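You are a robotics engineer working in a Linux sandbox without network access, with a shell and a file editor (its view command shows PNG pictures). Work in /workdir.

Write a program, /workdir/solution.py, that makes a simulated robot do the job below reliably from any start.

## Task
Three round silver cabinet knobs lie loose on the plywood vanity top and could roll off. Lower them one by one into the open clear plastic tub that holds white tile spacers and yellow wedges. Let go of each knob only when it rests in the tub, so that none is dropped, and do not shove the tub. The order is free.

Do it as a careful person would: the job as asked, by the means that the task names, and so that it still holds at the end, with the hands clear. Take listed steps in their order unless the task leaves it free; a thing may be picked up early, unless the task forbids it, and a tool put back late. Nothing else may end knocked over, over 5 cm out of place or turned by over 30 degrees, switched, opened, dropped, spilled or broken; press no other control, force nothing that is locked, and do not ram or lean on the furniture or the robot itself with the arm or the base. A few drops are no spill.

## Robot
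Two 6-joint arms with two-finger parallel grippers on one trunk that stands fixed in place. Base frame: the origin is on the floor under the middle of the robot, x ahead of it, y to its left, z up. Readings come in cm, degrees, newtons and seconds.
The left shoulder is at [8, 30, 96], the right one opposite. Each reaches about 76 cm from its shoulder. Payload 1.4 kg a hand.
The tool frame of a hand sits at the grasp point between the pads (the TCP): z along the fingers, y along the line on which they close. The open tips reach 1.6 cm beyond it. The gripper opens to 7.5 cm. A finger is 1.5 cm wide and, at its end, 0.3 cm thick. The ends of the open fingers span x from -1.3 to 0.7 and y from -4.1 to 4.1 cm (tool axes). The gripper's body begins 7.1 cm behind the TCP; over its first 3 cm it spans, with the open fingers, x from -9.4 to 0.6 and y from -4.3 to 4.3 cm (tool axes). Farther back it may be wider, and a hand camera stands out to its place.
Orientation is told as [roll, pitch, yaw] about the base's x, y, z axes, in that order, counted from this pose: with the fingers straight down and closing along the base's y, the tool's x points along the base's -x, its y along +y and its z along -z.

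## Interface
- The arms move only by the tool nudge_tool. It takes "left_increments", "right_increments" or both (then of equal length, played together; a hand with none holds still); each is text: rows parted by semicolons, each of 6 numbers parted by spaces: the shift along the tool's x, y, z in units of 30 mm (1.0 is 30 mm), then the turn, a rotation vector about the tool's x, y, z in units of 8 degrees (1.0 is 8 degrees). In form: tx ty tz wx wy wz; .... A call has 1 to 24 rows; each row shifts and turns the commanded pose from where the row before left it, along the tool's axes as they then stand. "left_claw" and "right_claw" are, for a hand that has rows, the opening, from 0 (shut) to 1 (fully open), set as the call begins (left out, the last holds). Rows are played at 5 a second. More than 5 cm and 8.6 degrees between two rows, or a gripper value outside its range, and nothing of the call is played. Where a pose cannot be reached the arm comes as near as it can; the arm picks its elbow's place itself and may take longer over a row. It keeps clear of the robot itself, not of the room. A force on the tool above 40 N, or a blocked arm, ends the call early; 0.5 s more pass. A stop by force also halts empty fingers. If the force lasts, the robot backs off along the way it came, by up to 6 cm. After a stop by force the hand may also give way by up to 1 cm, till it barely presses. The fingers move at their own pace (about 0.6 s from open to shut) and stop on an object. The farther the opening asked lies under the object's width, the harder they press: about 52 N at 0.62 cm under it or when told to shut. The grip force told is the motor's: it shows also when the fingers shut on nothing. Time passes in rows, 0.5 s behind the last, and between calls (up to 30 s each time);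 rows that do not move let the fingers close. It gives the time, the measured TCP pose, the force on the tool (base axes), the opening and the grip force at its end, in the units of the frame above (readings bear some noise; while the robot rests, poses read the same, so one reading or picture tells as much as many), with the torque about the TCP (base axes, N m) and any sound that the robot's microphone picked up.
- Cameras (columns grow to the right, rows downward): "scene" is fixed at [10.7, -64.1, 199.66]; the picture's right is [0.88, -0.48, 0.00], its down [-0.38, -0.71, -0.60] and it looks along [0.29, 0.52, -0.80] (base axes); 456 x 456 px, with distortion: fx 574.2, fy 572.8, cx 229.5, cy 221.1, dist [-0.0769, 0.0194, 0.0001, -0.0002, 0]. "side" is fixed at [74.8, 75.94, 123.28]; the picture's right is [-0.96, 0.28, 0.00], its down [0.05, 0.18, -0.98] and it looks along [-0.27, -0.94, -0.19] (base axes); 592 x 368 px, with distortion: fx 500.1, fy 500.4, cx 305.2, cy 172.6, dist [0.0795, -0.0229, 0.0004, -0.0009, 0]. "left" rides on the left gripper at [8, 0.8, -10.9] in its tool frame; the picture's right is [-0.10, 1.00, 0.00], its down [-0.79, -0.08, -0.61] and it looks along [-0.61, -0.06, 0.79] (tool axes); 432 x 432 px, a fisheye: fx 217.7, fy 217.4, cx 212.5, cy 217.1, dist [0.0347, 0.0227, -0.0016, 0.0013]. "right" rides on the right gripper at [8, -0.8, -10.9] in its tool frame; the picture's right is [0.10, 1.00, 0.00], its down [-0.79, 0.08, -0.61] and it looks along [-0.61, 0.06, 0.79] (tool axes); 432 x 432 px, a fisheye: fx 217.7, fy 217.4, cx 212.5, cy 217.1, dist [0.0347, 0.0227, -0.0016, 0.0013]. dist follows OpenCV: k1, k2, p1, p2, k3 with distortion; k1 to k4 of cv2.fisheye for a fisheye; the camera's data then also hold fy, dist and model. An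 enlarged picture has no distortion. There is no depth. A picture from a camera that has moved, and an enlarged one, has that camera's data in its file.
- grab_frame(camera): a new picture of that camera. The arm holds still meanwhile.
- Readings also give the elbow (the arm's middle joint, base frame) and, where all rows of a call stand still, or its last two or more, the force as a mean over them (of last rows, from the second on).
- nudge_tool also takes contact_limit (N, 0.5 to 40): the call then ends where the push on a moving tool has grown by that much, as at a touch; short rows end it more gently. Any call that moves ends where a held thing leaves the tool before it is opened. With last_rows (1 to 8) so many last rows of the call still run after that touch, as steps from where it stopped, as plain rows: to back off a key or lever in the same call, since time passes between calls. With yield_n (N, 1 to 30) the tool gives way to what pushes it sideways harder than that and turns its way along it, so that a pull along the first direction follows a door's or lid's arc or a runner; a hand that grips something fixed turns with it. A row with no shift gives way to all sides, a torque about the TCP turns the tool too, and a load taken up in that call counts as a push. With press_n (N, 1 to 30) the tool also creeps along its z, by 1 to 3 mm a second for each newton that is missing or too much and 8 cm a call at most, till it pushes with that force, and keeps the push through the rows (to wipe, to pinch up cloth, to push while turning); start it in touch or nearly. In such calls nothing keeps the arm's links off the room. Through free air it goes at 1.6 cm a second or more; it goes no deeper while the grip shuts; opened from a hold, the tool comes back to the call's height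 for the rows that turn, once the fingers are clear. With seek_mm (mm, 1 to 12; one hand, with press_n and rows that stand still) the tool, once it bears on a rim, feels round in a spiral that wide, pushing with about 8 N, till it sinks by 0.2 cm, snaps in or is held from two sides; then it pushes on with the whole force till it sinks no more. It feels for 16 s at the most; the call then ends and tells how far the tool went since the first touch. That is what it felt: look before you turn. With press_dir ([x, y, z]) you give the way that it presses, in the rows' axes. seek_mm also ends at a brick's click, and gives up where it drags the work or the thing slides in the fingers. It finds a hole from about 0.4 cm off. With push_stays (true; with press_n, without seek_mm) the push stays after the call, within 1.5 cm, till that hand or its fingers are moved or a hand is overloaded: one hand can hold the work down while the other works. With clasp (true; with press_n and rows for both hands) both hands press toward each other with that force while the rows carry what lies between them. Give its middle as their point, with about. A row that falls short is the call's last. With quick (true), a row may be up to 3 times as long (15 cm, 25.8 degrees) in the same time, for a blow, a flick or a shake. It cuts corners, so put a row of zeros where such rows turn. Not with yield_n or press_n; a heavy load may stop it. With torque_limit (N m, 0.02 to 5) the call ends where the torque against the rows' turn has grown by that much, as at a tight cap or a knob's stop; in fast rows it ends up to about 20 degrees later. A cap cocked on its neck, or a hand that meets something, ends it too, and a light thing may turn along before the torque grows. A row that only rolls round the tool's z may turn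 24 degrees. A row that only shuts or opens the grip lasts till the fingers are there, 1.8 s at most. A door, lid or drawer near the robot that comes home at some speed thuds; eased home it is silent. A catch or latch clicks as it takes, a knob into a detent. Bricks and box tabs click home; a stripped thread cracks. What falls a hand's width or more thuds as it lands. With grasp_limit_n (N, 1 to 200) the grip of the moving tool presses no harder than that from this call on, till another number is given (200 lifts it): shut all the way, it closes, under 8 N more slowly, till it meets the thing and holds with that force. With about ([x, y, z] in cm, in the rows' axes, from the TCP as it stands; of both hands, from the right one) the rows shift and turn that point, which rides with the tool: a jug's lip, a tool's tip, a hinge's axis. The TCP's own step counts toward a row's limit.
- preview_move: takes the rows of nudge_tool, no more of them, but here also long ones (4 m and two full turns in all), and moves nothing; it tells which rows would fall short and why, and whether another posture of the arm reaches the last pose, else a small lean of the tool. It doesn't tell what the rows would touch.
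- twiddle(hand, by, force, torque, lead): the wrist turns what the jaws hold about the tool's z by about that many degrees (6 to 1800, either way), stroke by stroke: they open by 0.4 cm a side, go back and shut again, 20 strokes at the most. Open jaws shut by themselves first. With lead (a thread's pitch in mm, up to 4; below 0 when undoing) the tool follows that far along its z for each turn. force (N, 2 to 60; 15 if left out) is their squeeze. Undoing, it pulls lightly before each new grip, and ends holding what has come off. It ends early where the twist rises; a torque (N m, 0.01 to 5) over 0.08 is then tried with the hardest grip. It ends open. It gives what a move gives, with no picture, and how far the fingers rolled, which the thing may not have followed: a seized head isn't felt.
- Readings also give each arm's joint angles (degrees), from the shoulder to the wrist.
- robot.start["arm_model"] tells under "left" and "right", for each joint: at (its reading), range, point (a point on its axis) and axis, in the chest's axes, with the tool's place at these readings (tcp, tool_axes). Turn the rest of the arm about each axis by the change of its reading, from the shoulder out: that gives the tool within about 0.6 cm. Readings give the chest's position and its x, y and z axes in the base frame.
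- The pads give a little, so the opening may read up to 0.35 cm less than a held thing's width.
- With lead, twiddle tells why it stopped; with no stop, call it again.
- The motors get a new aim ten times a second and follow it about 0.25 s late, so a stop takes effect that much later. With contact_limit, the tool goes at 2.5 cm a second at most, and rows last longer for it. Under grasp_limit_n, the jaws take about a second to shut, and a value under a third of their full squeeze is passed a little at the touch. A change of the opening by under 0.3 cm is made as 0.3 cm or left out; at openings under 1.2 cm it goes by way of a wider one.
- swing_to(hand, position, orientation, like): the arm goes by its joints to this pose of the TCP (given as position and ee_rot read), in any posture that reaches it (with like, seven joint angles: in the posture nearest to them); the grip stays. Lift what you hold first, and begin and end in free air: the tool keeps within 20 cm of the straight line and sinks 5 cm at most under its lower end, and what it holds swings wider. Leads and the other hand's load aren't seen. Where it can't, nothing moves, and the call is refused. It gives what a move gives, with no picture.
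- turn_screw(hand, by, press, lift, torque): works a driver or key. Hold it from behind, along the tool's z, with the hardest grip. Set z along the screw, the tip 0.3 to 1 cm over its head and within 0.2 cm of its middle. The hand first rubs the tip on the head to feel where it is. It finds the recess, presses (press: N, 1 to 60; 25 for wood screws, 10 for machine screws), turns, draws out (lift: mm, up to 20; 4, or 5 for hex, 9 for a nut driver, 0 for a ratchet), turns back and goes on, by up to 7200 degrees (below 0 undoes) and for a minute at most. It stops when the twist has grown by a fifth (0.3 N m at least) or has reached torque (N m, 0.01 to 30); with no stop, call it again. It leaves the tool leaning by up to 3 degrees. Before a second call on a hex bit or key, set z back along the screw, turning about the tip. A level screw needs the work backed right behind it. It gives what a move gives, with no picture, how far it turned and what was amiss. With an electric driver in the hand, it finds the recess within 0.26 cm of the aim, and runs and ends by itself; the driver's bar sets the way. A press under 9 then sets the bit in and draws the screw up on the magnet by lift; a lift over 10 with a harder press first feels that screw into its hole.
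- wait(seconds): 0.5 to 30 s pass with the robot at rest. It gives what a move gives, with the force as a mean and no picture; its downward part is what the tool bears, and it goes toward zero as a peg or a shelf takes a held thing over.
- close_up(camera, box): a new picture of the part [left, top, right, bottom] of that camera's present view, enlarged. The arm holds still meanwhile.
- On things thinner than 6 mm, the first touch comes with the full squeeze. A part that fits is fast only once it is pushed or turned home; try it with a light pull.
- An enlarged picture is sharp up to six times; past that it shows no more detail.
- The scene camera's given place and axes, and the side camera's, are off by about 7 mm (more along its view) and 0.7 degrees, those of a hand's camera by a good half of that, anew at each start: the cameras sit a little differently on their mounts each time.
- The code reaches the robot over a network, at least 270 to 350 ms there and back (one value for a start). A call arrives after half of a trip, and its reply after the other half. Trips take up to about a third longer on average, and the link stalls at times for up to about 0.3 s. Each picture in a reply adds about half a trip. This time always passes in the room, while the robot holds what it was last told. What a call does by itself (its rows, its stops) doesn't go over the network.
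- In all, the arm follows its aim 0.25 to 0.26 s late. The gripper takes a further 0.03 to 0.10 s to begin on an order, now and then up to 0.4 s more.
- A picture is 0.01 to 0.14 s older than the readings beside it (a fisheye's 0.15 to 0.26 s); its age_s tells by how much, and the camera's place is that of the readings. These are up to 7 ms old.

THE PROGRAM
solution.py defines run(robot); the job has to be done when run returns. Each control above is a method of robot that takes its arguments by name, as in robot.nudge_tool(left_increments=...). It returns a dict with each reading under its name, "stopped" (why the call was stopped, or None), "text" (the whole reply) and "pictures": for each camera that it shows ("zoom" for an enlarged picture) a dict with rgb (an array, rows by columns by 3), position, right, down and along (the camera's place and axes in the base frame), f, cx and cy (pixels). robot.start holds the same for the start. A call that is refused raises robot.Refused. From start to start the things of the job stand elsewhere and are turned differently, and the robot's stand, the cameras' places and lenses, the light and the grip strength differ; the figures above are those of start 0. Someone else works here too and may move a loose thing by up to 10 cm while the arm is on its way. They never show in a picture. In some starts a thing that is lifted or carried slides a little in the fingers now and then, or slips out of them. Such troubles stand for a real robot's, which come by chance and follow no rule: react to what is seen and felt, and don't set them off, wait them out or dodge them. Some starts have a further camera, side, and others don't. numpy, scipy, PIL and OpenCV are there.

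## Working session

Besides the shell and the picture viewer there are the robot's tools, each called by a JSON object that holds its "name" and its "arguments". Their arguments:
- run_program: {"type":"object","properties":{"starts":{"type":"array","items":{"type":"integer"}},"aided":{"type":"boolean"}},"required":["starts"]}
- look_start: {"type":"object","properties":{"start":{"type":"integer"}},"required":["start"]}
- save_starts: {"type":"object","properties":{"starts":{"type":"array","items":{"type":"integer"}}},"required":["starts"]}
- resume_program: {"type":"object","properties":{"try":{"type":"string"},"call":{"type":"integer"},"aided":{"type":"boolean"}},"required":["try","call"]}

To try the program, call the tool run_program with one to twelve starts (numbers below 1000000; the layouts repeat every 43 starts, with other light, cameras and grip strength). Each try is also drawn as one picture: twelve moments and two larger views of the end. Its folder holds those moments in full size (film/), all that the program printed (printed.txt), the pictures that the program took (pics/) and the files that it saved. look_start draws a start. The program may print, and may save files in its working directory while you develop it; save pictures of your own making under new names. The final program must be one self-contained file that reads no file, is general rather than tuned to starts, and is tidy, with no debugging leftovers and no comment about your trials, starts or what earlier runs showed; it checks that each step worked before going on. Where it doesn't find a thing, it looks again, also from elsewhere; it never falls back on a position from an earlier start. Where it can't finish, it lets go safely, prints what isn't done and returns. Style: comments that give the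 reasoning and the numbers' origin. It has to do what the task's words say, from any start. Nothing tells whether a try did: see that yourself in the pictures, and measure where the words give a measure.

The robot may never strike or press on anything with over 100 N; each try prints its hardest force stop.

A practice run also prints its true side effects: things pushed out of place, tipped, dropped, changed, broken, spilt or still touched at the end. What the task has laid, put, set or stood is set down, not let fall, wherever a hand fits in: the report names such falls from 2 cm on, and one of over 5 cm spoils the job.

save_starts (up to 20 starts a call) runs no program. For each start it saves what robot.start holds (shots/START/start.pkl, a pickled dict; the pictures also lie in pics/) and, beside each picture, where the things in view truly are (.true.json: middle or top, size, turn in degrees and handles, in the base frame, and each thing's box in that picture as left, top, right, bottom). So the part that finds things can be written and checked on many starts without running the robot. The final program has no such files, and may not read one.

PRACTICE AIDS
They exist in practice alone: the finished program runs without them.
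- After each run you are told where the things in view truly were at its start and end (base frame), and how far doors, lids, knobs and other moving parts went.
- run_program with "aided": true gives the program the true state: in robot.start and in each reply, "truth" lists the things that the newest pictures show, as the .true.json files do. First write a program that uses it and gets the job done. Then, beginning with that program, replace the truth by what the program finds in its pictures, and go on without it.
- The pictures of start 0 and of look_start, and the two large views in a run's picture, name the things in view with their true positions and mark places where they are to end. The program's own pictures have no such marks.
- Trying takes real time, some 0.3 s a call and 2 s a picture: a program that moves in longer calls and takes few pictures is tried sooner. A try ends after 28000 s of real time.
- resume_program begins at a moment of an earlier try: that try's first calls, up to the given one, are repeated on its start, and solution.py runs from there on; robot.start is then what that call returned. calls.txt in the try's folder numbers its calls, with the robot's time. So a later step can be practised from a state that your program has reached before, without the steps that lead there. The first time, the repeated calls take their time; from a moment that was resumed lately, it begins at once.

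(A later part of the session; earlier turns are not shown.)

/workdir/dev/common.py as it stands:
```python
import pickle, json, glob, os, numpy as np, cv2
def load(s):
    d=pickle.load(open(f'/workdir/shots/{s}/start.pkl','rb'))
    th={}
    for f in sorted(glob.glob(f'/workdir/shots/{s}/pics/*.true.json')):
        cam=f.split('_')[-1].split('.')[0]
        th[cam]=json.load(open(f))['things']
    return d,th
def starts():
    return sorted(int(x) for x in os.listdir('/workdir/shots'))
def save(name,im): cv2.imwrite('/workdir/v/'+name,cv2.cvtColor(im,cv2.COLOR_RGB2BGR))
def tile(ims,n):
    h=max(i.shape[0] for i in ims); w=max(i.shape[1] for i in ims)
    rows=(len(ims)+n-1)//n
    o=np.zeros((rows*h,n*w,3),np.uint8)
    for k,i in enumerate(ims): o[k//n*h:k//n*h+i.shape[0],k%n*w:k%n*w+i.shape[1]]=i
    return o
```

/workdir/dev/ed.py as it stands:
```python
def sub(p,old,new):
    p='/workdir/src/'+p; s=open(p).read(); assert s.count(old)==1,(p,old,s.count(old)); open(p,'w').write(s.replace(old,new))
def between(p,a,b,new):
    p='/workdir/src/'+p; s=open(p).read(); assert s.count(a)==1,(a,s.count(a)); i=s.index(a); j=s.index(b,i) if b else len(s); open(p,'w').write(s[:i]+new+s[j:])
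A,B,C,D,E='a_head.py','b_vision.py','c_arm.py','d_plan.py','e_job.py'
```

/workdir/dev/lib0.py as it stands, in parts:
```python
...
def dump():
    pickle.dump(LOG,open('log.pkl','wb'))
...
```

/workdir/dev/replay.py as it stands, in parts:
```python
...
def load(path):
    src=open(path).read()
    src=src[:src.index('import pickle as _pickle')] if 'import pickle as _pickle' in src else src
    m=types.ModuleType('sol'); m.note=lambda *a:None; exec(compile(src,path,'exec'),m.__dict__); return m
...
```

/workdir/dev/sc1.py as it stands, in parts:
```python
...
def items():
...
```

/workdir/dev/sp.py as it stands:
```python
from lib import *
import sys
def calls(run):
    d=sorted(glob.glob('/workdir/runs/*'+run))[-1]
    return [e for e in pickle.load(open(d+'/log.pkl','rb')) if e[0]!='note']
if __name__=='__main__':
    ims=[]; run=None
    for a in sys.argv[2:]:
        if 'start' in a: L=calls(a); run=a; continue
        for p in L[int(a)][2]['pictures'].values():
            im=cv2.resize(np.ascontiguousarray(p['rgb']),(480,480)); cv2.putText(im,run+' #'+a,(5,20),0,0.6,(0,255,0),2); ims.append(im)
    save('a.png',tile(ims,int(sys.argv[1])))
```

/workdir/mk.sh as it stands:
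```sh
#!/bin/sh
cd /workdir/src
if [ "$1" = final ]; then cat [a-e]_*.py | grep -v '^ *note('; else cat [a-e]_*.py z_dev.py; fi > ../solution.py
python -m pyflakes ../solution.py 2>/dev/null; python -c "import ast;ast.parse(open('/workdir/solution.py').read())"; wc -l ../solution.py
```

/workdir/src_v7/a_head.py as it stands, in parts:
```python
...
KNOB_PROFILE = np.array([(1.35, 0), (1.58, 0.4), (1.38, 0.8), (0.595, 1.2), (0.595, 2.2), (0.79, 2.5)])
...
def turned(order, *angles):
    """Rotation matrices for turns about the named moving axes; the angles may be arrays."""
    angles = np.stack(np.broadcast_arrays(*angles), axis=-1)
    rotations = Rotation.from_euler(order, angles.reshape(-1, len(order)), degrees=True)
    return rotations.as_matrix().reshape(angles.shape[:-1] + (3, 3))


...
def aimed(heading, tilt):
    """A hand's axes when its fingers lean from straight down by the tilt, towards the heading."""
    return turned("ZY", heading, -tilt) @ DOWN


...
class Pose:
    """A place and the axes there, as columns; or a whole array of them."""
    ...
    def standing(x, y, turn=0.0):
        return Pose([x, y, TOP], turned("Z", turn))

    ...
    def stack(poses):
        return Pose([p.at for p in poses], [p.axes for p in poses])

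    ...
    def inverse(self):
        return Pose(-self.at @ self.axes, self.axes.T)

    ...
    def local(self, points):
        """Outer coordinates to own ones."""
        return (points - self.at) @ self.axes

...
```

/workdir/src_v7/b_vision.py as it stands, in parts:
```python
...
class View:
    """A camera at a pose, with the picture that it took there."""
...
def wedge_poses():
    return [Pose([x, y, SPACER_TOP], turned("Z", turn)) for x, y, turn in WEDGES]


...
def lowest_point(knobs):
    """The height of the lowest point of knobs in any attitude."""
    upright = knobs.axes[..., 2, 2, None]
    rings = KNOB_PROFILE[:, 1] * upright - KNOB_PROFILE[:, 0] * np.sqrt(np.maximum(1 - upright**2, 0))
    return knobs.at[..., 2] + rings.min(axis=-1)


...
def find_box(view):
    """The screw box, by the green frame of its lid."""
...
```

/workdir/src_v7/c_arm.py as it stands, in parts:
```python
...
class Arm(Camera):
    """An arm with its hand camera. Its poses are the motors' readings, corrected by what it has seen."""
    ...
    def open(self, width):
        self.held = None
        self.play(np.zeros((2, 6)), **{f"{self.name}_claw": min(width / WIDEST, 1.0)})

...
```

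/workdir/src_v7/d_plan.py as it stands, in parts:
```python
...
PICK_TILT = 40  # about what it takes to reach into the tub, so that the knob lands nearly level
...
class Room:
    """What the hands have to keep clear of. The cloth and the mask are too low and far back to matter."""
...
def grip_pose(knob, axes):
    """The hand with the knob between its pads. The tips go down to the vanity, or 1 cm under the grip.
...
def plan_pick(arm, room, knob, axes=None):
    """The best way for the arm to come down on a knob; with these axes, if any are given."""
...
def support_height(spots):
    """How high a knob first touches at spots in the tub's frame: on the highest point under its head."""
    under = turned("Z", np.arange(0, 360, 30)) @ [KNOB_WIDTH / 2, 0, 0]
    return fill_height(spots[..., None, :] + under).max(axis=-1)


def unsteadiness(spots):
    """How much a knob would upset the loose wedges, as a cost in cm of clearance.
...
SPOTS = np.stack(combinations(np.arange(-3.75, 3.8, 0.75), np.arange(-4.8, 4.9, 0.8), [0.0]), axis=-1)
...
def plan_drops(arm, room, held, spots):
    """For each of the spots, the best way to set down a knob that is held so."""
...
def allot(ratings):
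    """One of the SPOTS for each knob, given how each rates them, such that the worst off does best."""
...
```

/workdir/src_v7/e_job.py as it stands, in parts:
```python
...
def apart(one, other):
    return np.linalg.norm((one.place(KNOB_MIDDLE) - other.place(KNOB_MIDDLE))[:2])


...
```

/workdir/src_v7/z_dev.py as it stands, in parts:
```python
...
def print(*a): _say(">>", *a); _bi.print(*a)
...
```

View /workdir/v/a.png

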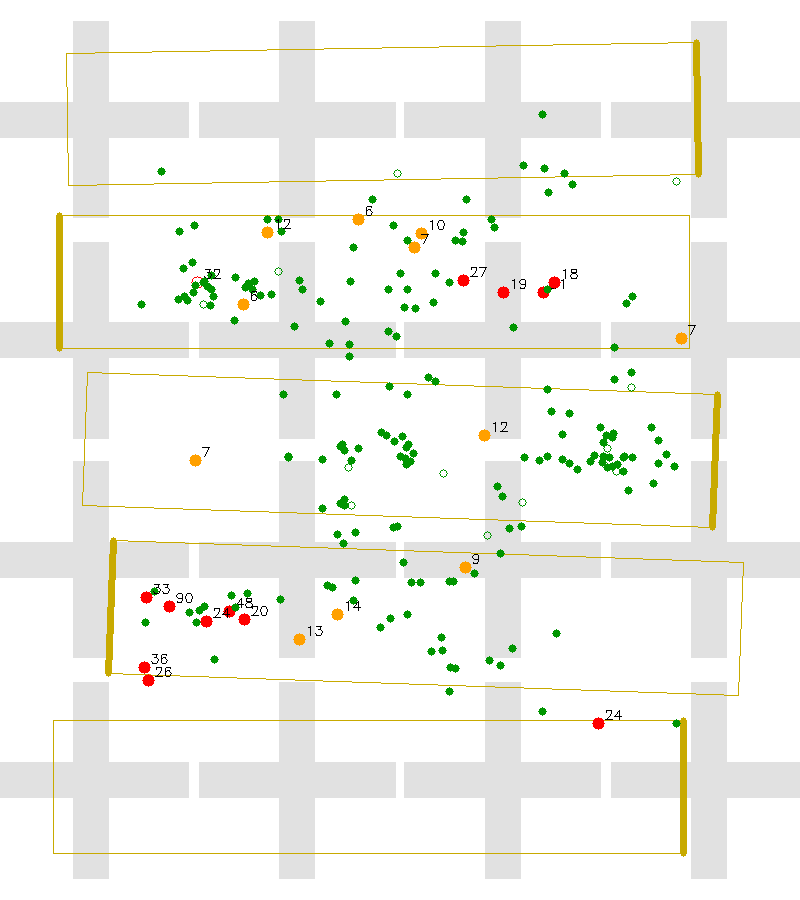

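```bash
cd /workdir && cat > dev/c3.py <<'EOF'
"""measured poses of the spacers and wedges, in the tub's frame"""
import sys; sys.path.insert(0,'/workdir/dev')
from lib import *
seen={}
for d in sorted(glob.glob('/workdir/runs/0*')):
    if not os.path.exists(d+'/log.pkl'): continue
    try: L=pickle.load(open(d+'/log.pkl','rb'))
    except Exception: continue
    P=None; once=set()
    for e in L:
        if not isinstance(e,tuple) or e[0]=='note' or not isinstance(e[-1],dict): continue
        T=e[-1].get('truth') or []
        tt=[t for t in T if 'tub' in t['name']]
        if tt: P=Pose.standing(*tt[0]['centre'][:2],tt[0]['yaw']); yaw=tt[0]['yaw']
        if P is None: continue
        if any('knob' in t['name'] and np.all(np.abs(P.local(np.array(t['centre']))[:2])<7) and t['centre'][2]<99 for t in T): break
        for t in T:
            if 'spacer' not in t['name'] and 'wedge' not in t['name']: continue
            l=P.local(np.array(t['centre']))
            key=('s',round(l[0]/2.95+0.5),round(l[1]/3.15+0.5),round((l[2]-0.6)/0.5)) if 'spacer' in t['name'] else ('w',round(l[1]/2.4),0,0)
            if (key,*t['centre']) in once: continue
            once.add((key,*t['centre']))
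            seen.setdefault(key,[]).append(np.r_[l,(t['yaw']-yaw+90)%360-90])
out={}
for key in sorted(seen):
    v=np.array(seen[key]); m=np.median(v,0); v=v[np.abs(v-m)[:,:2].max(1)<0.12] if len(v)>4 else v; out[key]=v.mean(0)
    if key[0]=='w' or key[3]==2: print(key,len(v),out[key].round(3))
print(len(out)); pickle.dump(out,open('/workdir/dev/contents.pkl','wb'))
EOF
python dev/c3.py; cd dev; python sp.py 2 049_start65 114 049_start65 11 >/dev/null; python - <<'EOF'
import cv2
im=cv2.imread('/workdir/v/a.png'); cv2.imwrite('/workdir/v/a.png',cv2.resize(im[230:420,560:900],None,fx=3,fy=3,interpolation=cv2.INTER_CUBIC))
EOF
```

```text
('s', -1, -1, 2) 70 [-4.46 -4.67  1.6  -7.84]
('s', -1, 0, 2) 84 [-4.48 -1.63  1.6  -4.68]
('s', -1, 1, 2) 86 [-4.41  1.62  1.6  12.  ]
('s', -1, 2, 2) 70 [-4.38  4.67  1.6   0.  ]
('s', 0, -1, 2) 53 [-1.49 -4.71  1.6   4.  ]
('s', 0, 0, 2) 52 [-1.51 -1.56  1.6  -6.67]
('s', 0, 1, 2) 45 [-1.42  1.58  1.6   1.13]
('s', 0, 2, 2) 43 [-1.43  4.78  1.6   2.26]
('s', 1, -1, 2) 56 [ 1.49 -4.7   1.6   5.54]
('s', 1, 0, 2) 44 [ 1.51 -1.57  1.6  -3.21]
('s', 1, 1, 2) 54 [1.51 1.52 1.6  1.09]
('s', 1, 2, 2) 45 [1.48 4.76 1.6  7.36]
('s', 2, -1, 2) 64 [ 4.36 -4.82  1.6   3.  ]
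('s', 2, 0, 2) 74 [ 4.39 -1.62  1.6   0.1 ]
('s', 2, 1, 2) 80 [4.44 1.49 1.6  7.76]
('s', 2, 2, 2) 66 [ 4.4   4.78  1.6  12.  ]
('w', -2, 0, 0) 84 [-0.44 -4.81  2.6   0.  ]
('w', -1, 0, 0) 89 [  0.4   -2.39   2.6  178.52]
('w', 0, 0, 0) 88 [ 0.    0.    2.6  -1.82]
('w', 1, 0, 0) 88 [ -0.38   2.39   2.6  180.51]
('w', 2, 0, 0) 89 [-0.27  4.8   2.6   0.76]
52
```

View /workdir/v/a.png

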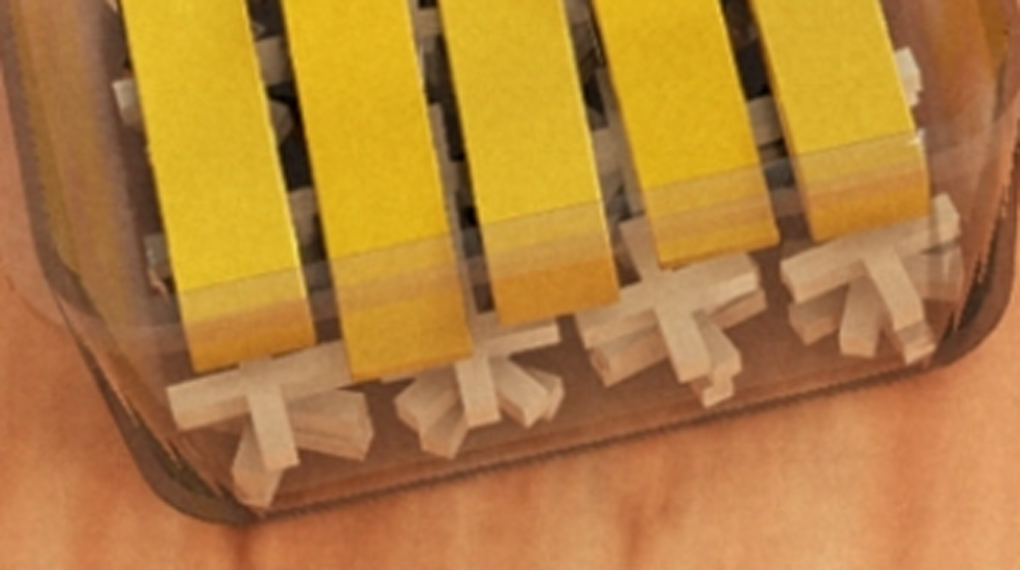

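```bash
cd /workdir && cat > dev/phys.py <<'EOF'
"""my own rough physics model of the tub's contents, from the measured layout"""
import sys; sys.path.insert(0,'/workdir/dev')
from lib import *
import mujoco
C=pickle.load(open('/workdir/dev/contents.pkl','rb'))
for i in range(-1,3):
    for j in range(-1,3):
        for k in range(3):
            if ('s',i,j,k) not in C: C['s',i,j,k]=np.r_[C['s',i,j,2][:2],0.6+0.5*k,30]
def ring(prof): return ' '.join('%g %g %g'%(r*math.cos(a)/100,r*math.sin(a)/100,h/100) for r,h in prof for a in np.linspace(0,2*np.pi,20,endpoint=False))
def build(mk=0.06,mw=0.012,ms=0.0012,mu=0.5,arm=0.25,rng=None,dt=0.002):
    b=''
    for key,(x,y,z,yaw) in C.items():
        if rng is not None: x,y=np.array([x,y])+rng.normal(0,0.015,2)
        if key[0]=='s': b+=f'<body pos="{x/100} {y/100} {z/100}" euler="0 0 {yaw}"><freejoint/><geom type="box" size="0.014 {arm/100} 0.0025" mass="{ms/2}"/><geom type="box" size="{arm/100} 0.014 0.0025" mass="{ms/2}"/></body>'
        else: b+=f'<body name="w{key[1]+2}" pos="{x/100} {y/100} 0.0185" euler="0 0 {yaw}"><freejoint/><geom type="mesh" mesh="w" mass="{mw}"/></body>'
    for k in range(3): b+=f'<body name="k{k}" pos="{0.2+0.05*k} 0 0.0035"><freejoint/><geom type="mesh" mesh="h" mass="{mk*0.8}"/><geom type="mesh" mesh="s" mass="{mk*0.2}"/></body>'
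    walls=''.join(f'<geom type="box" pos="{x} {y} 0.04" size="{a} {c} 0.04"/>' for x,y,a,c in ((0.0655,0,0.005,0.08),(-0.0655,0,0.005,0.08),(0,0.073,0.08,0.005),(0,-0.073,0.08,0.005)))
    wv=' '.join('%g %g %g'%(x/100,y/100,z/100) for x,t in ((-4.5,0.25),(4.5,1.4)) for y in (-.95,.95) for z in (0,t))
    xml=f'''<mujoco><option timestep="{dt}" cone="elliptic" impratio="5" integrator="implicitfast"><flag multiccd="enable"/></option><size memory="50M"/>
    <default><geom friction="{mu}" solref="0.005 1" solimp="0.95 0.99 0.001"/></default>
    <asset><mesh name="w" vertex="{wv}"/><mesh name="h" vertex="{ring(KNOB_PROFILE[:4])}"/><mesh name="s" vertex="{ring([(0.6,1.2),(0.79,2.5)])}"/></asset>
    <worldbody><geom type="plane" pos="0 0 0.0035" size="1 1 1"/>{walls}{b}</worldbody></mujoco>'''
    m=mujoco.MjModel.from_xml_string(xml); d=mujoco.MjData(m); mujoco.mj_step(m,d,20); return m,d
def tilts(m,d):
    mujoco.mj_kinematics(m,d); t=np.degrees(np.arccos(np.clip(d.xmat[1:-3,8],-1,1))); w=[m.body(f'w{k}').id-1 for k in range(5)]
    return t[w].max(),np.delete(t,w).max()
def release(m,d,k,x,y,tilt,heading,press=0.5):
    """x, y: middle of the knob; it leans back towards the arm"""
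    body=m.body(f'k{k}'); q=m.jnt_qposadr[body.jntadr[0]]; v=body.dofadr[0]; mass=body.mass[0]
    R=turned('ZY',heading,-tilt); at=np.array([x,y,5.0])-R@[0,0,1.25]; knob=Pose(at,R)
    at[2]+=support_height(np.array([x,y,0.]))+0.1-lowest_point(knob)
    quat=np.roll(Rotation.from_matrix(R).as_quat(),1); d.qpos[q:q+3]=at/100; d.qpos[q+3:q+7]=quat; d.qvel[v:v+6]=0
    low=None
    # held: orientation and xy are kept, it sinks at 2 cm/s at most under the press, by 0.25 cm at most beyond the touch
    for i in range(400):
        d.qpos[q:q+2]=at[:2]/100; d.qpos[q+3:q+7]=quat; d.qvel[v:v+2]=0; d.qvel[v+3:v+6]=0; d.qvel[v+2]=max(d.qvel[v+2],-0.02)
        d.xfrc_applied[body.id,2]=mass*9.81-press
        mujoco.mj_step(m,d)
        if low is None and d.qfrc_constraint[v+2]>0.05: low=d.qpos[q+2]-0.003; t0=i
        if low is not None and (d.qpos[q+2]<low or i>t0+80): break
    d.xfrc_applied[body.id]=0; d.qvel[v:v+6]=0
    mujoco.mj_step(m,d,350)
    return (*tilts(m,d),(d.qpos[q:q+3]*100+d.xmat[body.id].reshape(3,3)@[0,0,1.25]),np.degrees(np.arccos(d.xmat[body.id][8])))
if __name__=='__main__':
    import time
    for spot in ((3,0),(-2.8,2.4),(-2.8,-2.4),(2.2,2.4),(0,0),(0.8,-3.1)):
        t=time.time(); m,d=build(); print(spot,tilts(m,d),release(m,d,0,*spot,12,0),time.time()-t)
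EOF
OMP_NUM_THREADS=1 python dev/phys.py
```

```text
(3, 0) (np.float64(0.1001053629675774), np.float64(0.09049346135552049)) (np.float64(0.21285398412711373), np.float64(0.7412697582788764), array([3.06, 0.01, 4.3 ]), np.float64(7.142292858456627)) 6.90206241607666
(-2.8, 2.4) (np.float64(0.1001053629675774), np.float64(0.09049346135552049)) (np.float64(1.3757661569599335), np.float64(1.5141939339431123), array([-2.22,  2.45,  4.11]), np.float64(7.232846410652441)) 15.631307125091553
(-2.8, -2.4) (np.float64(0.1001053629675774), np.float64(0.09049346135552049)) (np.float64(2.6070270512211997), np.float64(2.24283698105112), array([-2.1 , -2.62,  4.16]), np.float64(7.084404960894554)) 9.991871118545532
(2.2, 2.4) (np.float64(0.1001053629675774), np.float64(0.09049346135552049)) (np.float64(1.1438919413126885), np.float64(0.960138505995025), array([2.78, 2.52, 3.47]), np.float64(7.76962496391681)) 12.116990089416504
(0, 0) (np.float64(0.1001053629675774), np.float64(0.09049346135552049)) (np.float64(0.11972817291096946), np.float64(0.317289586005272), array([0.05, 0.01, 3.9 ]), np.float64(7.328541120106973)) 5.896477699279785
(0.8, -3.1) (np.float64(0.1001053629675774), np.float64(0.09049346135552049)) (np.float64(1.7655825439499866), np.float64(2.1059903536052316), array([ 1.05, -2.92,  4.07]), np.float64(8.428602718198048)) 5.5224244594573975
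```

{"name": "save_starts", "arguments": {"starts": [21,23,24]}}

```text
shots/21: start.pkl, pics/000_scene.true.json, pics/000_right.true.json, pics/000_left.true.json, pics/000_side.true.json
shots/23: start.pkl, pics/000_scene.true.json, pics/000_right.true.json, pics/000_left.true.json, pics/000_side.true.json
shots/24: start.pkl, pics/000_scene.true.json, pics/000_right.true.json, pics/000_left.true.json, pics/000_side.true.json
```

```bash
cd /workdir && cat > dev/c4.py <<'EOF'
"""clearance maps for the known layouts"""
import sys; sys.path.insert(0,'/workdir/dev')
from lib import *
import lib
from multiprocessing import Pool
B=pickle.load(open('/workdir/dev/boxes.pkl','rb'))
def job(s):
    d,th=load(s)
    class R: start=d
    arms=[Arm(R,n) for n in ('left','right')]; room=Room()
    T=[t for c in th.values() for t in c]; t=[t for t in T if 'tub' in t['name']][0]
    room.tub=Pose.standing(*t['centre'][:2],t['yaw']); room.box=find_box(View(d['pictures']['scene']))[0]
    lib.unsteadiness=lambda spots: 0*spots[:,0]
    model=Pose.standing(0,0); held=grip_pose(model,aimed(0,PICK_TILT)).inverse()@model
    maps=[plan_drops(a,room,held,SPOTS).score for a in arms]
    K={tuple(t['centre']) for t in T if 'knob' in t['name']}
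    picks=[]
    for k in K:
        knob=Pose.standing(*k[:2]); room.loose=[knob]; picks.append([plan_pick(a,room,knob).score for a in arms])
    return s,t['centre'],t['yaw'],np.array(maps),np.array(picks)
if __name__=='__main__':
    with Pool(2) as p: R=p.map(job,starts())
    pickle.dump(R,open('/workdir/dev/c4.pkl','wb'))
EOF
sleep 20; OMP_NUM_THREADS=1 python dev/c4.py; cat > dev/c5.py <<'EOF'
import sys; sys.path.insert(0,'/workdir/dev')
from lib import *
R=pickle.load(open('/workdir/dev/c4.pkl','rb'))
old=unsteadiness(SPOTS)
def extra(spots,k):
    x,y=spots[:,0],spots[:,1]
    return k*np.maximum(x*np.sign(y)-0.4,0)*(np.abs(np.abs(y)-2.4)<1)
for s,c,yaw,maps,picks in R:
    line='%2d %s %4d'%(s,c[:2],yaw)
    for cost in (old,old+extra(SPOTS,0.8)):
        rs=[np.max([np.minimum(p[a]-0.4,maps[a]-cost)+0.1*(p[a]-2.5) for a in (0,1)],axis=0) for p in picks]
        raw=[np.max([np.where(np.isfinite(p[a]),maps[a],-np.inf) for a in (0,1)],axis=0) for p in picks]
        sp=allot(rs); line+=' | '+' '.join('(%4.1f %4.1f)%4.1f/%3.1f'%(*SPOTS[i][:2],r[i],cost[i]) for i,r in sorted(zip(sp,raw),key=lambda a:a[0]))
    print(line)
EOF
python dev/c5.py
```

```text
 0 [66.5, 4.9]  -94 | (-3.0  2.4)-0.0/0.0 (-0.8 -0.8) 0.2/0.2 ( 0.8  3.2) 0.5/0.4 | (-0.8 -0.8) 0.2/0.2 (-0.8  3.2) 0.4/0.1 ( 3.0 -0.0)-0.2/0.0
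 1 [61.5, 0.7]  -90 | (-0.8 -0.8) 0.6/0.2 ( 0.0  3.2) 0.8/0.0 ( 3.0 -0.0) 0.5/0.0 | (-0.8 -0.8) 0.6/0.2 ( 0.0  3.2) 0.8/0.0 ( 3.0 -0.0) 0.5/0.0
 2 [61.2, 5.4]   14 | ( 0.0 -2.4) 1.0/0.0 ( 0.0  2.4) 0.5/0.0 ( 3.0 -0.0) 1.4/0.0 | ( 0.0 -2.4) 1.0/0.0 ( 0.0  2.4) 0.5/0.0 ( 3.0 -0.0) 1.4/0.0
 3 [59.2, 7.9]   57 | (-2.2 -2.4) 1.3/0.0 (-0.8  1.6) 1.4/0.1 ( 1.5 -1.6) 2.1/0.4 | (-0.8  1.6) 1.4/0.1 ( 0.0 -2.4) 2.2/0.0 ( 3.0 -0.0) 1.2/0.0
 4 [54.1, -3.4]  -60 | (-0.8 -0.8) 1.7/0.2 ( 0.0  3.2) 1.6/0.0 ( 3.0 -0.0) 1.5/0.0 | (-0.8 -0.8) 1.7/0.2 ( 0.0  3.2) 1.6/0.0 ( 3.0 -0.0) 1.5/0.0
 5 [61.0, 1.3]  163 | (-3.0 -2.4) 1.3/0.0 (-3.0  2.4) 1.4/0.0 ( 0.0 -0.0) 1.1/0.0 | (-3.8  2.4) 0.6/0.0 (-0.8 -2.4) 1.1/0.3 ( 0.0  1.6) 1.0/0.0
 6 [66.4, -0.1]  -77 | (-3.0  2.4) 0.4/0.0 ( 0.8  3.2) 0.4/0.4 ( 3.0 -0.0)-0.6/0.0 | (-3.0  2.4) 0.4/0.0 ( 0.8  3.2) 0.4/0.7 ( 3.0 -0.0)-0.6/0.0
 7 [65.4, 9.4] -175 | (-2.2 -2.4) 1.0/0.0 (-2.2  2.4) 1.5/0.0 ( 0.8 -0.0)-0.3/0.0 | (-3.0  2.4) 1.3/0.0 (-0.8 -4.0)-0.4/0.0 ( 0.0 -0.0) 0.5/0.0
 8 [59.7, 6.2]   47 | (-0.8  0.8) 1.6/0.2 ( 0.0 -3.2) 1.6/0.0 ( 3.0 -0.0) 1.1/0.0 | (-0.8  0.8) 1.6/0.2 ( 0.0 -3.2) 1.6/0.0 ( 3.0 -0.0) 1.1/0.0
 9 [63.0, -2.4]   -2 | ( 0.0  0.8)-0.2/0.0 ( 1.5 -3.2) 0.5/0.5 ( 3.8 -0.0) 0.4/0.0 | ( 0.0  0.8)-0.2/0.0 ( 1.5 -3.2) 0.5/0.5 ( 3.8 -0.0) 0.4/0.0
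10 [55.8, 1.8] -104 | (-3.0  2.4) 1.3/0.0 ( 0.0 -1.6) 1.2/0.1 ( 0.8  2.4) 2.1/0.4 | (-3.0  2.4) 1.3/0.0 ( 0.0 -1.6) 1.2/0.1 ( 0.8  2.4) 2.1/0.7
11 [56.5, 0.7]  -90 | (-0.8 -2.4) 0.5/0.0 (-0.8  2.4) 2.0/0.0 ( 2.2 -0.0) 1.7/0.0 | ( 0.0 -0.8) 1.6/0.0 ( 0.0  3.2) 1.5/0.0 ( 3.8 -0.0) 0.6/0.0
12 [60.3, 1.4]  112 | (-3.0 -2.4) 1.2/0.0 (-3.0  2.4) 1.1/0.0 ( 0.8 -1.6) 2.2/0.0 | (-3.0  2.4) 1.1/0.0 (-0.8 -2.4) 1.6/0.3 ( 2.2 -0.0) 0.8/0.0
13 [64.0, -1.2]  -58 | (-3.8 -4.8)-inf/3.8 (-0.8  1.6) 1.7/0.1 ( 3.0 -0.0) 0.9/0.0 | (-3.8 -4.8)-inf/3.8 (-0.8  1.6) 1.7/0.1 ( 3.0 -0.0) 0.9/0.0
14 [62.8, -15.2]   -5 | (-3.8 -4.8)-inf/3.8 ( 0.8 -3.2) 0.9/0.1 ( 0.8  0.8) 2.1/0.2 | (-3.8 -4.8)-inf/3.8 ( 0.8 -3.2) 0.9/0.1 ( 0.8  0.8) 2.1/0.2
15 [59.7, -0.3]  -88 | (-2.2  2.4) 1.3/0.0 ( 0.0 -0.8) 0.8/0.0 ( 3.8 -0.0) 0.3/0.0 | (-2.2  2.4) 1.3/0.0 ( 0.0 -0.8) 0.8/0.0 ( 3.8 -0.0) 0.3/0.0
16 [66.0, -7.1]  -15 | ( 0.0 -2.4)-0.7/0.0 ( 0.0  2.4)-0.9/0.0 ( 3.0 -0.0) 1.2/0.0 | ( 0.0 -2.4)-0.7/0.0 ( 0.0  2.4)-0.9/0.0 ( 3.0 -0.0) 1.2/0.0
17 [59.9, -7.0]  130 | (-3.0 -2.4) 0.9/0.0 ( 0.0  0.8) 1.4/0.0 ( 0.8 -3.2) 1.6/0.1 | (-3.0  2.4) 0.8/0.0 (-0.8 -4.0) 0.8/0.0 ( 0.0 -0.0) 1.8/0.0
18 [58.9, 2.8]  111 | (-3.0 -2.4) 1.3/0.0 (-1.5  2.4) 1.2/0.0 ( 0.8 -1.6) 2.1/0.0 | (-1.5  2.4) 1.2/0.0 (-0.8 -2.4) 1.6/0.3 ( 2.2 -0.0) 1.0/0.0
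19 [64.3, 1.2]  -90 | (-3.0  2.4) 0.3/0.0 ( 0.8  3.2) 0.4/0.4 ( 2.2 -0.0) 0.0/0.0 | (-3.0  2.4) 0.3/0.0 ( 0.8  3.2) 0.4/0.7 ( 3.0 -0.0)-0.3/0.0
20 [61.3, 6.7]   20 | ( 0.0 -2.4) 1.4/0.0 ( 0.0  1.6) 0.9/0.0 ( 3.8 -0.0) 0.6/0.0 | ( 0.0 -2.4) 1.4/0.0 ( 0.0  1.6) 0.9/0.0 ( 3.8 -0.0) 0.6/0.0
21 [57.3, 2.8]    7 | ( 0.0 -2.4) 1.5/0.0 ( 0.0  2.4) 1.0/0.0 ( 3.0 -0.0) 1.5/0.0 | ( 0.0 -2.4) 1.5/0.0 ( 0.0  2.4) 1.0/0.0 ( 3.0 -0.0) 1.5/0.0
22 [63.8, 1.7]  107 | (-3.0  2.4) 0.1/0.0 (-1.5 -2.4) 1.1/0.0 ( 1.5 -0.0) 0.5/0.0 | (-3.0  2.4) 0.1/0.0 (-0.8 -2.4) 1.0/0.3 ( 2.2 -0.0) 0.3/0.0
23 [56.3, 0.3]  -99 | (-2.2  2.4) 1.7/0.0 (-1.5 -2.4) 0.6/0.0 ( 1.5 -0.0) 1.8/0.0 | (-3.0  2.4) 1.4/0.0 ( 0.0 -0.0) 2.1/0.0 ( 0.8  4.0) 0.9/0.3
24 [56.7, 3.2]  -97 | (-0.8 -0.8) 1.5/0.2 ( 0.0  3.2) 1.6/0.0 ( 3.0 -0.0) 1.3/0.0 | (-0.8 -0.8) 1.5/0.2 ( 0.0  3.2) 1.6/0.0 ( 3.0 -0.0) 1.3/0.0
25 [59.3, 0.3] -170 | (-3.0 -2.4) 1.0/0.0 (-3.0  2.4) 1.3/0.0 ( 0.0 -0.0) 1.1/0.0 | (-3.0  2.4) 1.3/0.0 (-1.5 -2.4) 1.5/0.9 ( 0.8  0.8) 0.9/0.2
```

```bash
cd /workdir/dev && cat > e52.py <<'EOF'
from ed import *
between(D,'    Neighbours slope opposite ways, so the steps','# Spots on the wedges where','''    Neighbours slope opposite ways, so the steps between them grow towards the ends. Over a thin end
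    a knob pries the neighbours apart. On a thick end it stands flat, if it keeps off the edge; but
    that of the second wedge has spacers under one side only, and would roll over."""
    wedges = Pose.stack(wedge_poses())
    nearest = np.abs(spots[:, 1:2] - wedges.at[:, 1]).argmin(axis=1)
    along, across, _ = np.einsum("ni,nij->jn", spots - wedges.at[nearest], wedges.axes[nearest])
    return 0.35 * along**2 * ((along < 0) | (np.abs(across) > 0.5) | (nearest == 1))


''')
EOF
python e52.py; sed -i 's/for cost in (old,old+extra(SPOTS,0.8))/for cost in (old,)/' c5.py; python c5.py; python - <<'EOF'
import sys; sys.path.insert(0,'/workdir/dev')
from lib import *
print(unsteadiness(SPOTS).reshape(11,13).T[::-1].round(1))
EOF
```

```text
 0 [66.5, 4.9]  -94 | (-3.0  2.4)-0.0/0.0 (-0.8 -0.8) 0.2/0.2 ( 0.8  3.2) 0.5/0.4
 1 [61.5, 0.7]  -90 | (-0.8 -0.8) 0.6/0.2 ( 0.0  3.2) 0.8/0.0 ( 3.0 -0.0) 0.5/0.0
 2 [61.2, 5.4]   14 | ( 0.0 -2.4) 1.0/0.0 ( 0.0  2.4) 0.5/0.0 ( 3.0 -0.0) 1.4/0.0
 3 [59.2, 7.9]   57 | (-0.8  1.6) 1.4/0.1 ( 0.0 -2.4) 2.2/0.0 ( 3.0 -0.0) 1.2/0.0
 4 [54.1, -3.4]  -60 | (-0.8 -0.8) 1.7/0.2 ( 0.0  3.2) 1.6/0.0 ( 3.0 -0.0) 1.5/0.0
 5 [61.0, 1.3]  163 | (-3.8  2.4) 0.6/0.0 (-0.8 -2.4) 1.1/0.4 ( 0.0  1.6) 1.0/0.0
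 6 [66.4, -0.1]  -77 | (-3.0  2.4) 0.4/0.0 ( 0.8  3.2) 0.4/0.4 ( 3.0 -0.0)-0.6/0.0
 7 [65.4, 9.4] -175 | (-3.0  2.4) 1.3/0.0 (-0.8 -4.0)-0.4/0.0 ( 0.0 -0.0) 0.5/0.0
 8 [59.7, 6.2]   47 | (-0.8  0.8) 1.6/0.2 ( 0.0 -3.2) 1.6/0.0 ( 3.0 -0.0) 1.1/0.0
 9 [63.0, -2.4]   -2 | ( 0.0  0.8)-0.2/0.0 ( 1.5 -3.2) 0.5/0.5 ( 3.8 -0.0) 0.4/0.0
10 [55.8, 1.8] -104 | (-3.0  2.4) 1.3/0.0 ( 0.0 -1.6) 1.2/0.1 ( 0.8  2.4) 2.1/0.4
11 [56.5, 0.7]  -90 | (-0.8 -1.6) 1.1/0.5 ( 0.0  2.4) 2.0/0.0 ( 3.0 -0.0) 1.3/0.0
12 [60.3, 1.4]  112 | (-3.0  2.4) 1.1/0.0 (-0.8 -2.4) 1.2/0.4 ( 2.2 -0.0) 0.8/0.0
13 [64.0, -1.2]  -58 | (-3.8 -4.8)-inf/3.8 (-0.8  1.6) 1.7/0.1 ( 3.0 -0.0) 0.9/0.0
14 [62.8, -15.2]   -5 | (-3.8 -4.8)-inf/3.8 ( 0.8 -3.2) 0.9/0.1 ( 0.8  0.8) 2.1/0.2
15 [59.7, -0.3]  -88 | (-2.2  2.4) 1.3/0.0 ( 0.0 -0.8) 0.8/0.0 ( 3.8 -0.0) 0.3/0.0
16 [66.0, -7.1]  -15 | ( 0.0  2.4)-0.9/0.0 ( 0.8 -3.2)-0.7/0.1 ( 3.0 -0.0) 1.2/0.0
17 [59.9, -7.0]  130 | (-3.0  2.4) 0.8/0.0 (-0.8 -4.0) 0.8/0.0 ( 0.0 -0.0) 1.8/0.0
18 [58.9, 2.8]  111 | (-1.5  2.4) 1.2/0.0 (-0.8 -2.4) 1.6/0.4 ( 2.2 -0.0) 1.0/0.0
19 [64.3, 1.2]  -90 | (-3.0  2.4) 0.3/0.0 ( 0.8  3.2) 0.4/0.4 ( 2.2 -0.0) 0.0/0.0
20 [61.3, 6.7]   20 | ( 0.0 -2.4) 1.4/0.0 ( 0.0  1.6) 0.9/0.0 ( 3.8 -0.0) 0.6/0.0
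21 [57.3, 2.8]    7 | ( 0.0 -2.4) 1.5/0.0 ( 0.0  2.4) 1.0/0.0 ( 3.0 -0.0) 1.5/0.0
22 [63.8, 1.7]  107 | (-3.0  2.4) 0.1/0.0 (-0.8 -2.4) 1.0/0.4 ( 2.2 -0.0) 0.3/0.0
23 [56.3, 0.3]  -99 | (-3.0  2.4) 1.4/0.0 ( 0.0 -0.0) 2.1/0.0 ( 0.8  4.0) 0.9/0.3
24 [56.7, 3.2]  -97 | (-0.8 -0.8) 1.5/0.2 ( 0.0  3.2) 1.6/0.0 ( 3.0 -0.0) 1.3/0.0
25 [59.3, 0.3] -170 | (-3.8  2.4) 0.5/0.0 (-0.8 -1.6) 1.2/0.5 ( 0.0  2.4) 0.9/0.0
[[4.3 2.6 1.4 0.5 0.1 0.  0.  0.  0.  0.  0. ]
 [4.3 2.7 1.4 0.6 0.1 0.  0.3 1.1 2.2 3.7 5.6]
 [4.  2.4 1.2 0.4 0.1 0.  0.4 1.2 2.4 4.  5.9]
 [0.  0.  0.  0.  0.  0.  0.4 1.2 2.4 4.  5.9]
 [4.  2.4 1.2 0.4 0.1 0.  0.4 1.2 2.4 4.  5.9]
 [5.  3.2 1.8 0.8 0.2 0.  0.2 0.8 1.7 3.1 4.8]
 [4.9 3.1 1.8 0.8 0.2 0.  0.  0.  0.  0.  0. ]
 [4.8 3.1 1.7 0.8 0.2 0.  0.2 0.8 1.8 3.2 5. ]
 [6.  4.  2.5 1.3 0.5 0.1 0.  0.4 1.2 2.4 3.9]
 [5.9 4.  2.4 1.2 0.4 0.  0.1 0.4 1.2 2.4 4. ]
 [5.9 3.9 2.3 1.2 0.4 0.  0.1 0.5 1.3 2.5 4.1]
 [3.8 2.3 1.1 0.4 0.  0.1 0.5 1.3 2.6 4.2 6.2]
 [3.8 2.3 1.1 0.4 0.  0.  0.  0.  0.  0.  0. ]]
```

```bash
cd /workdir && ./mk.sh && rm -rf src_v7 && cp -r src src_v7
```

```text
1745 ../solution.py
```

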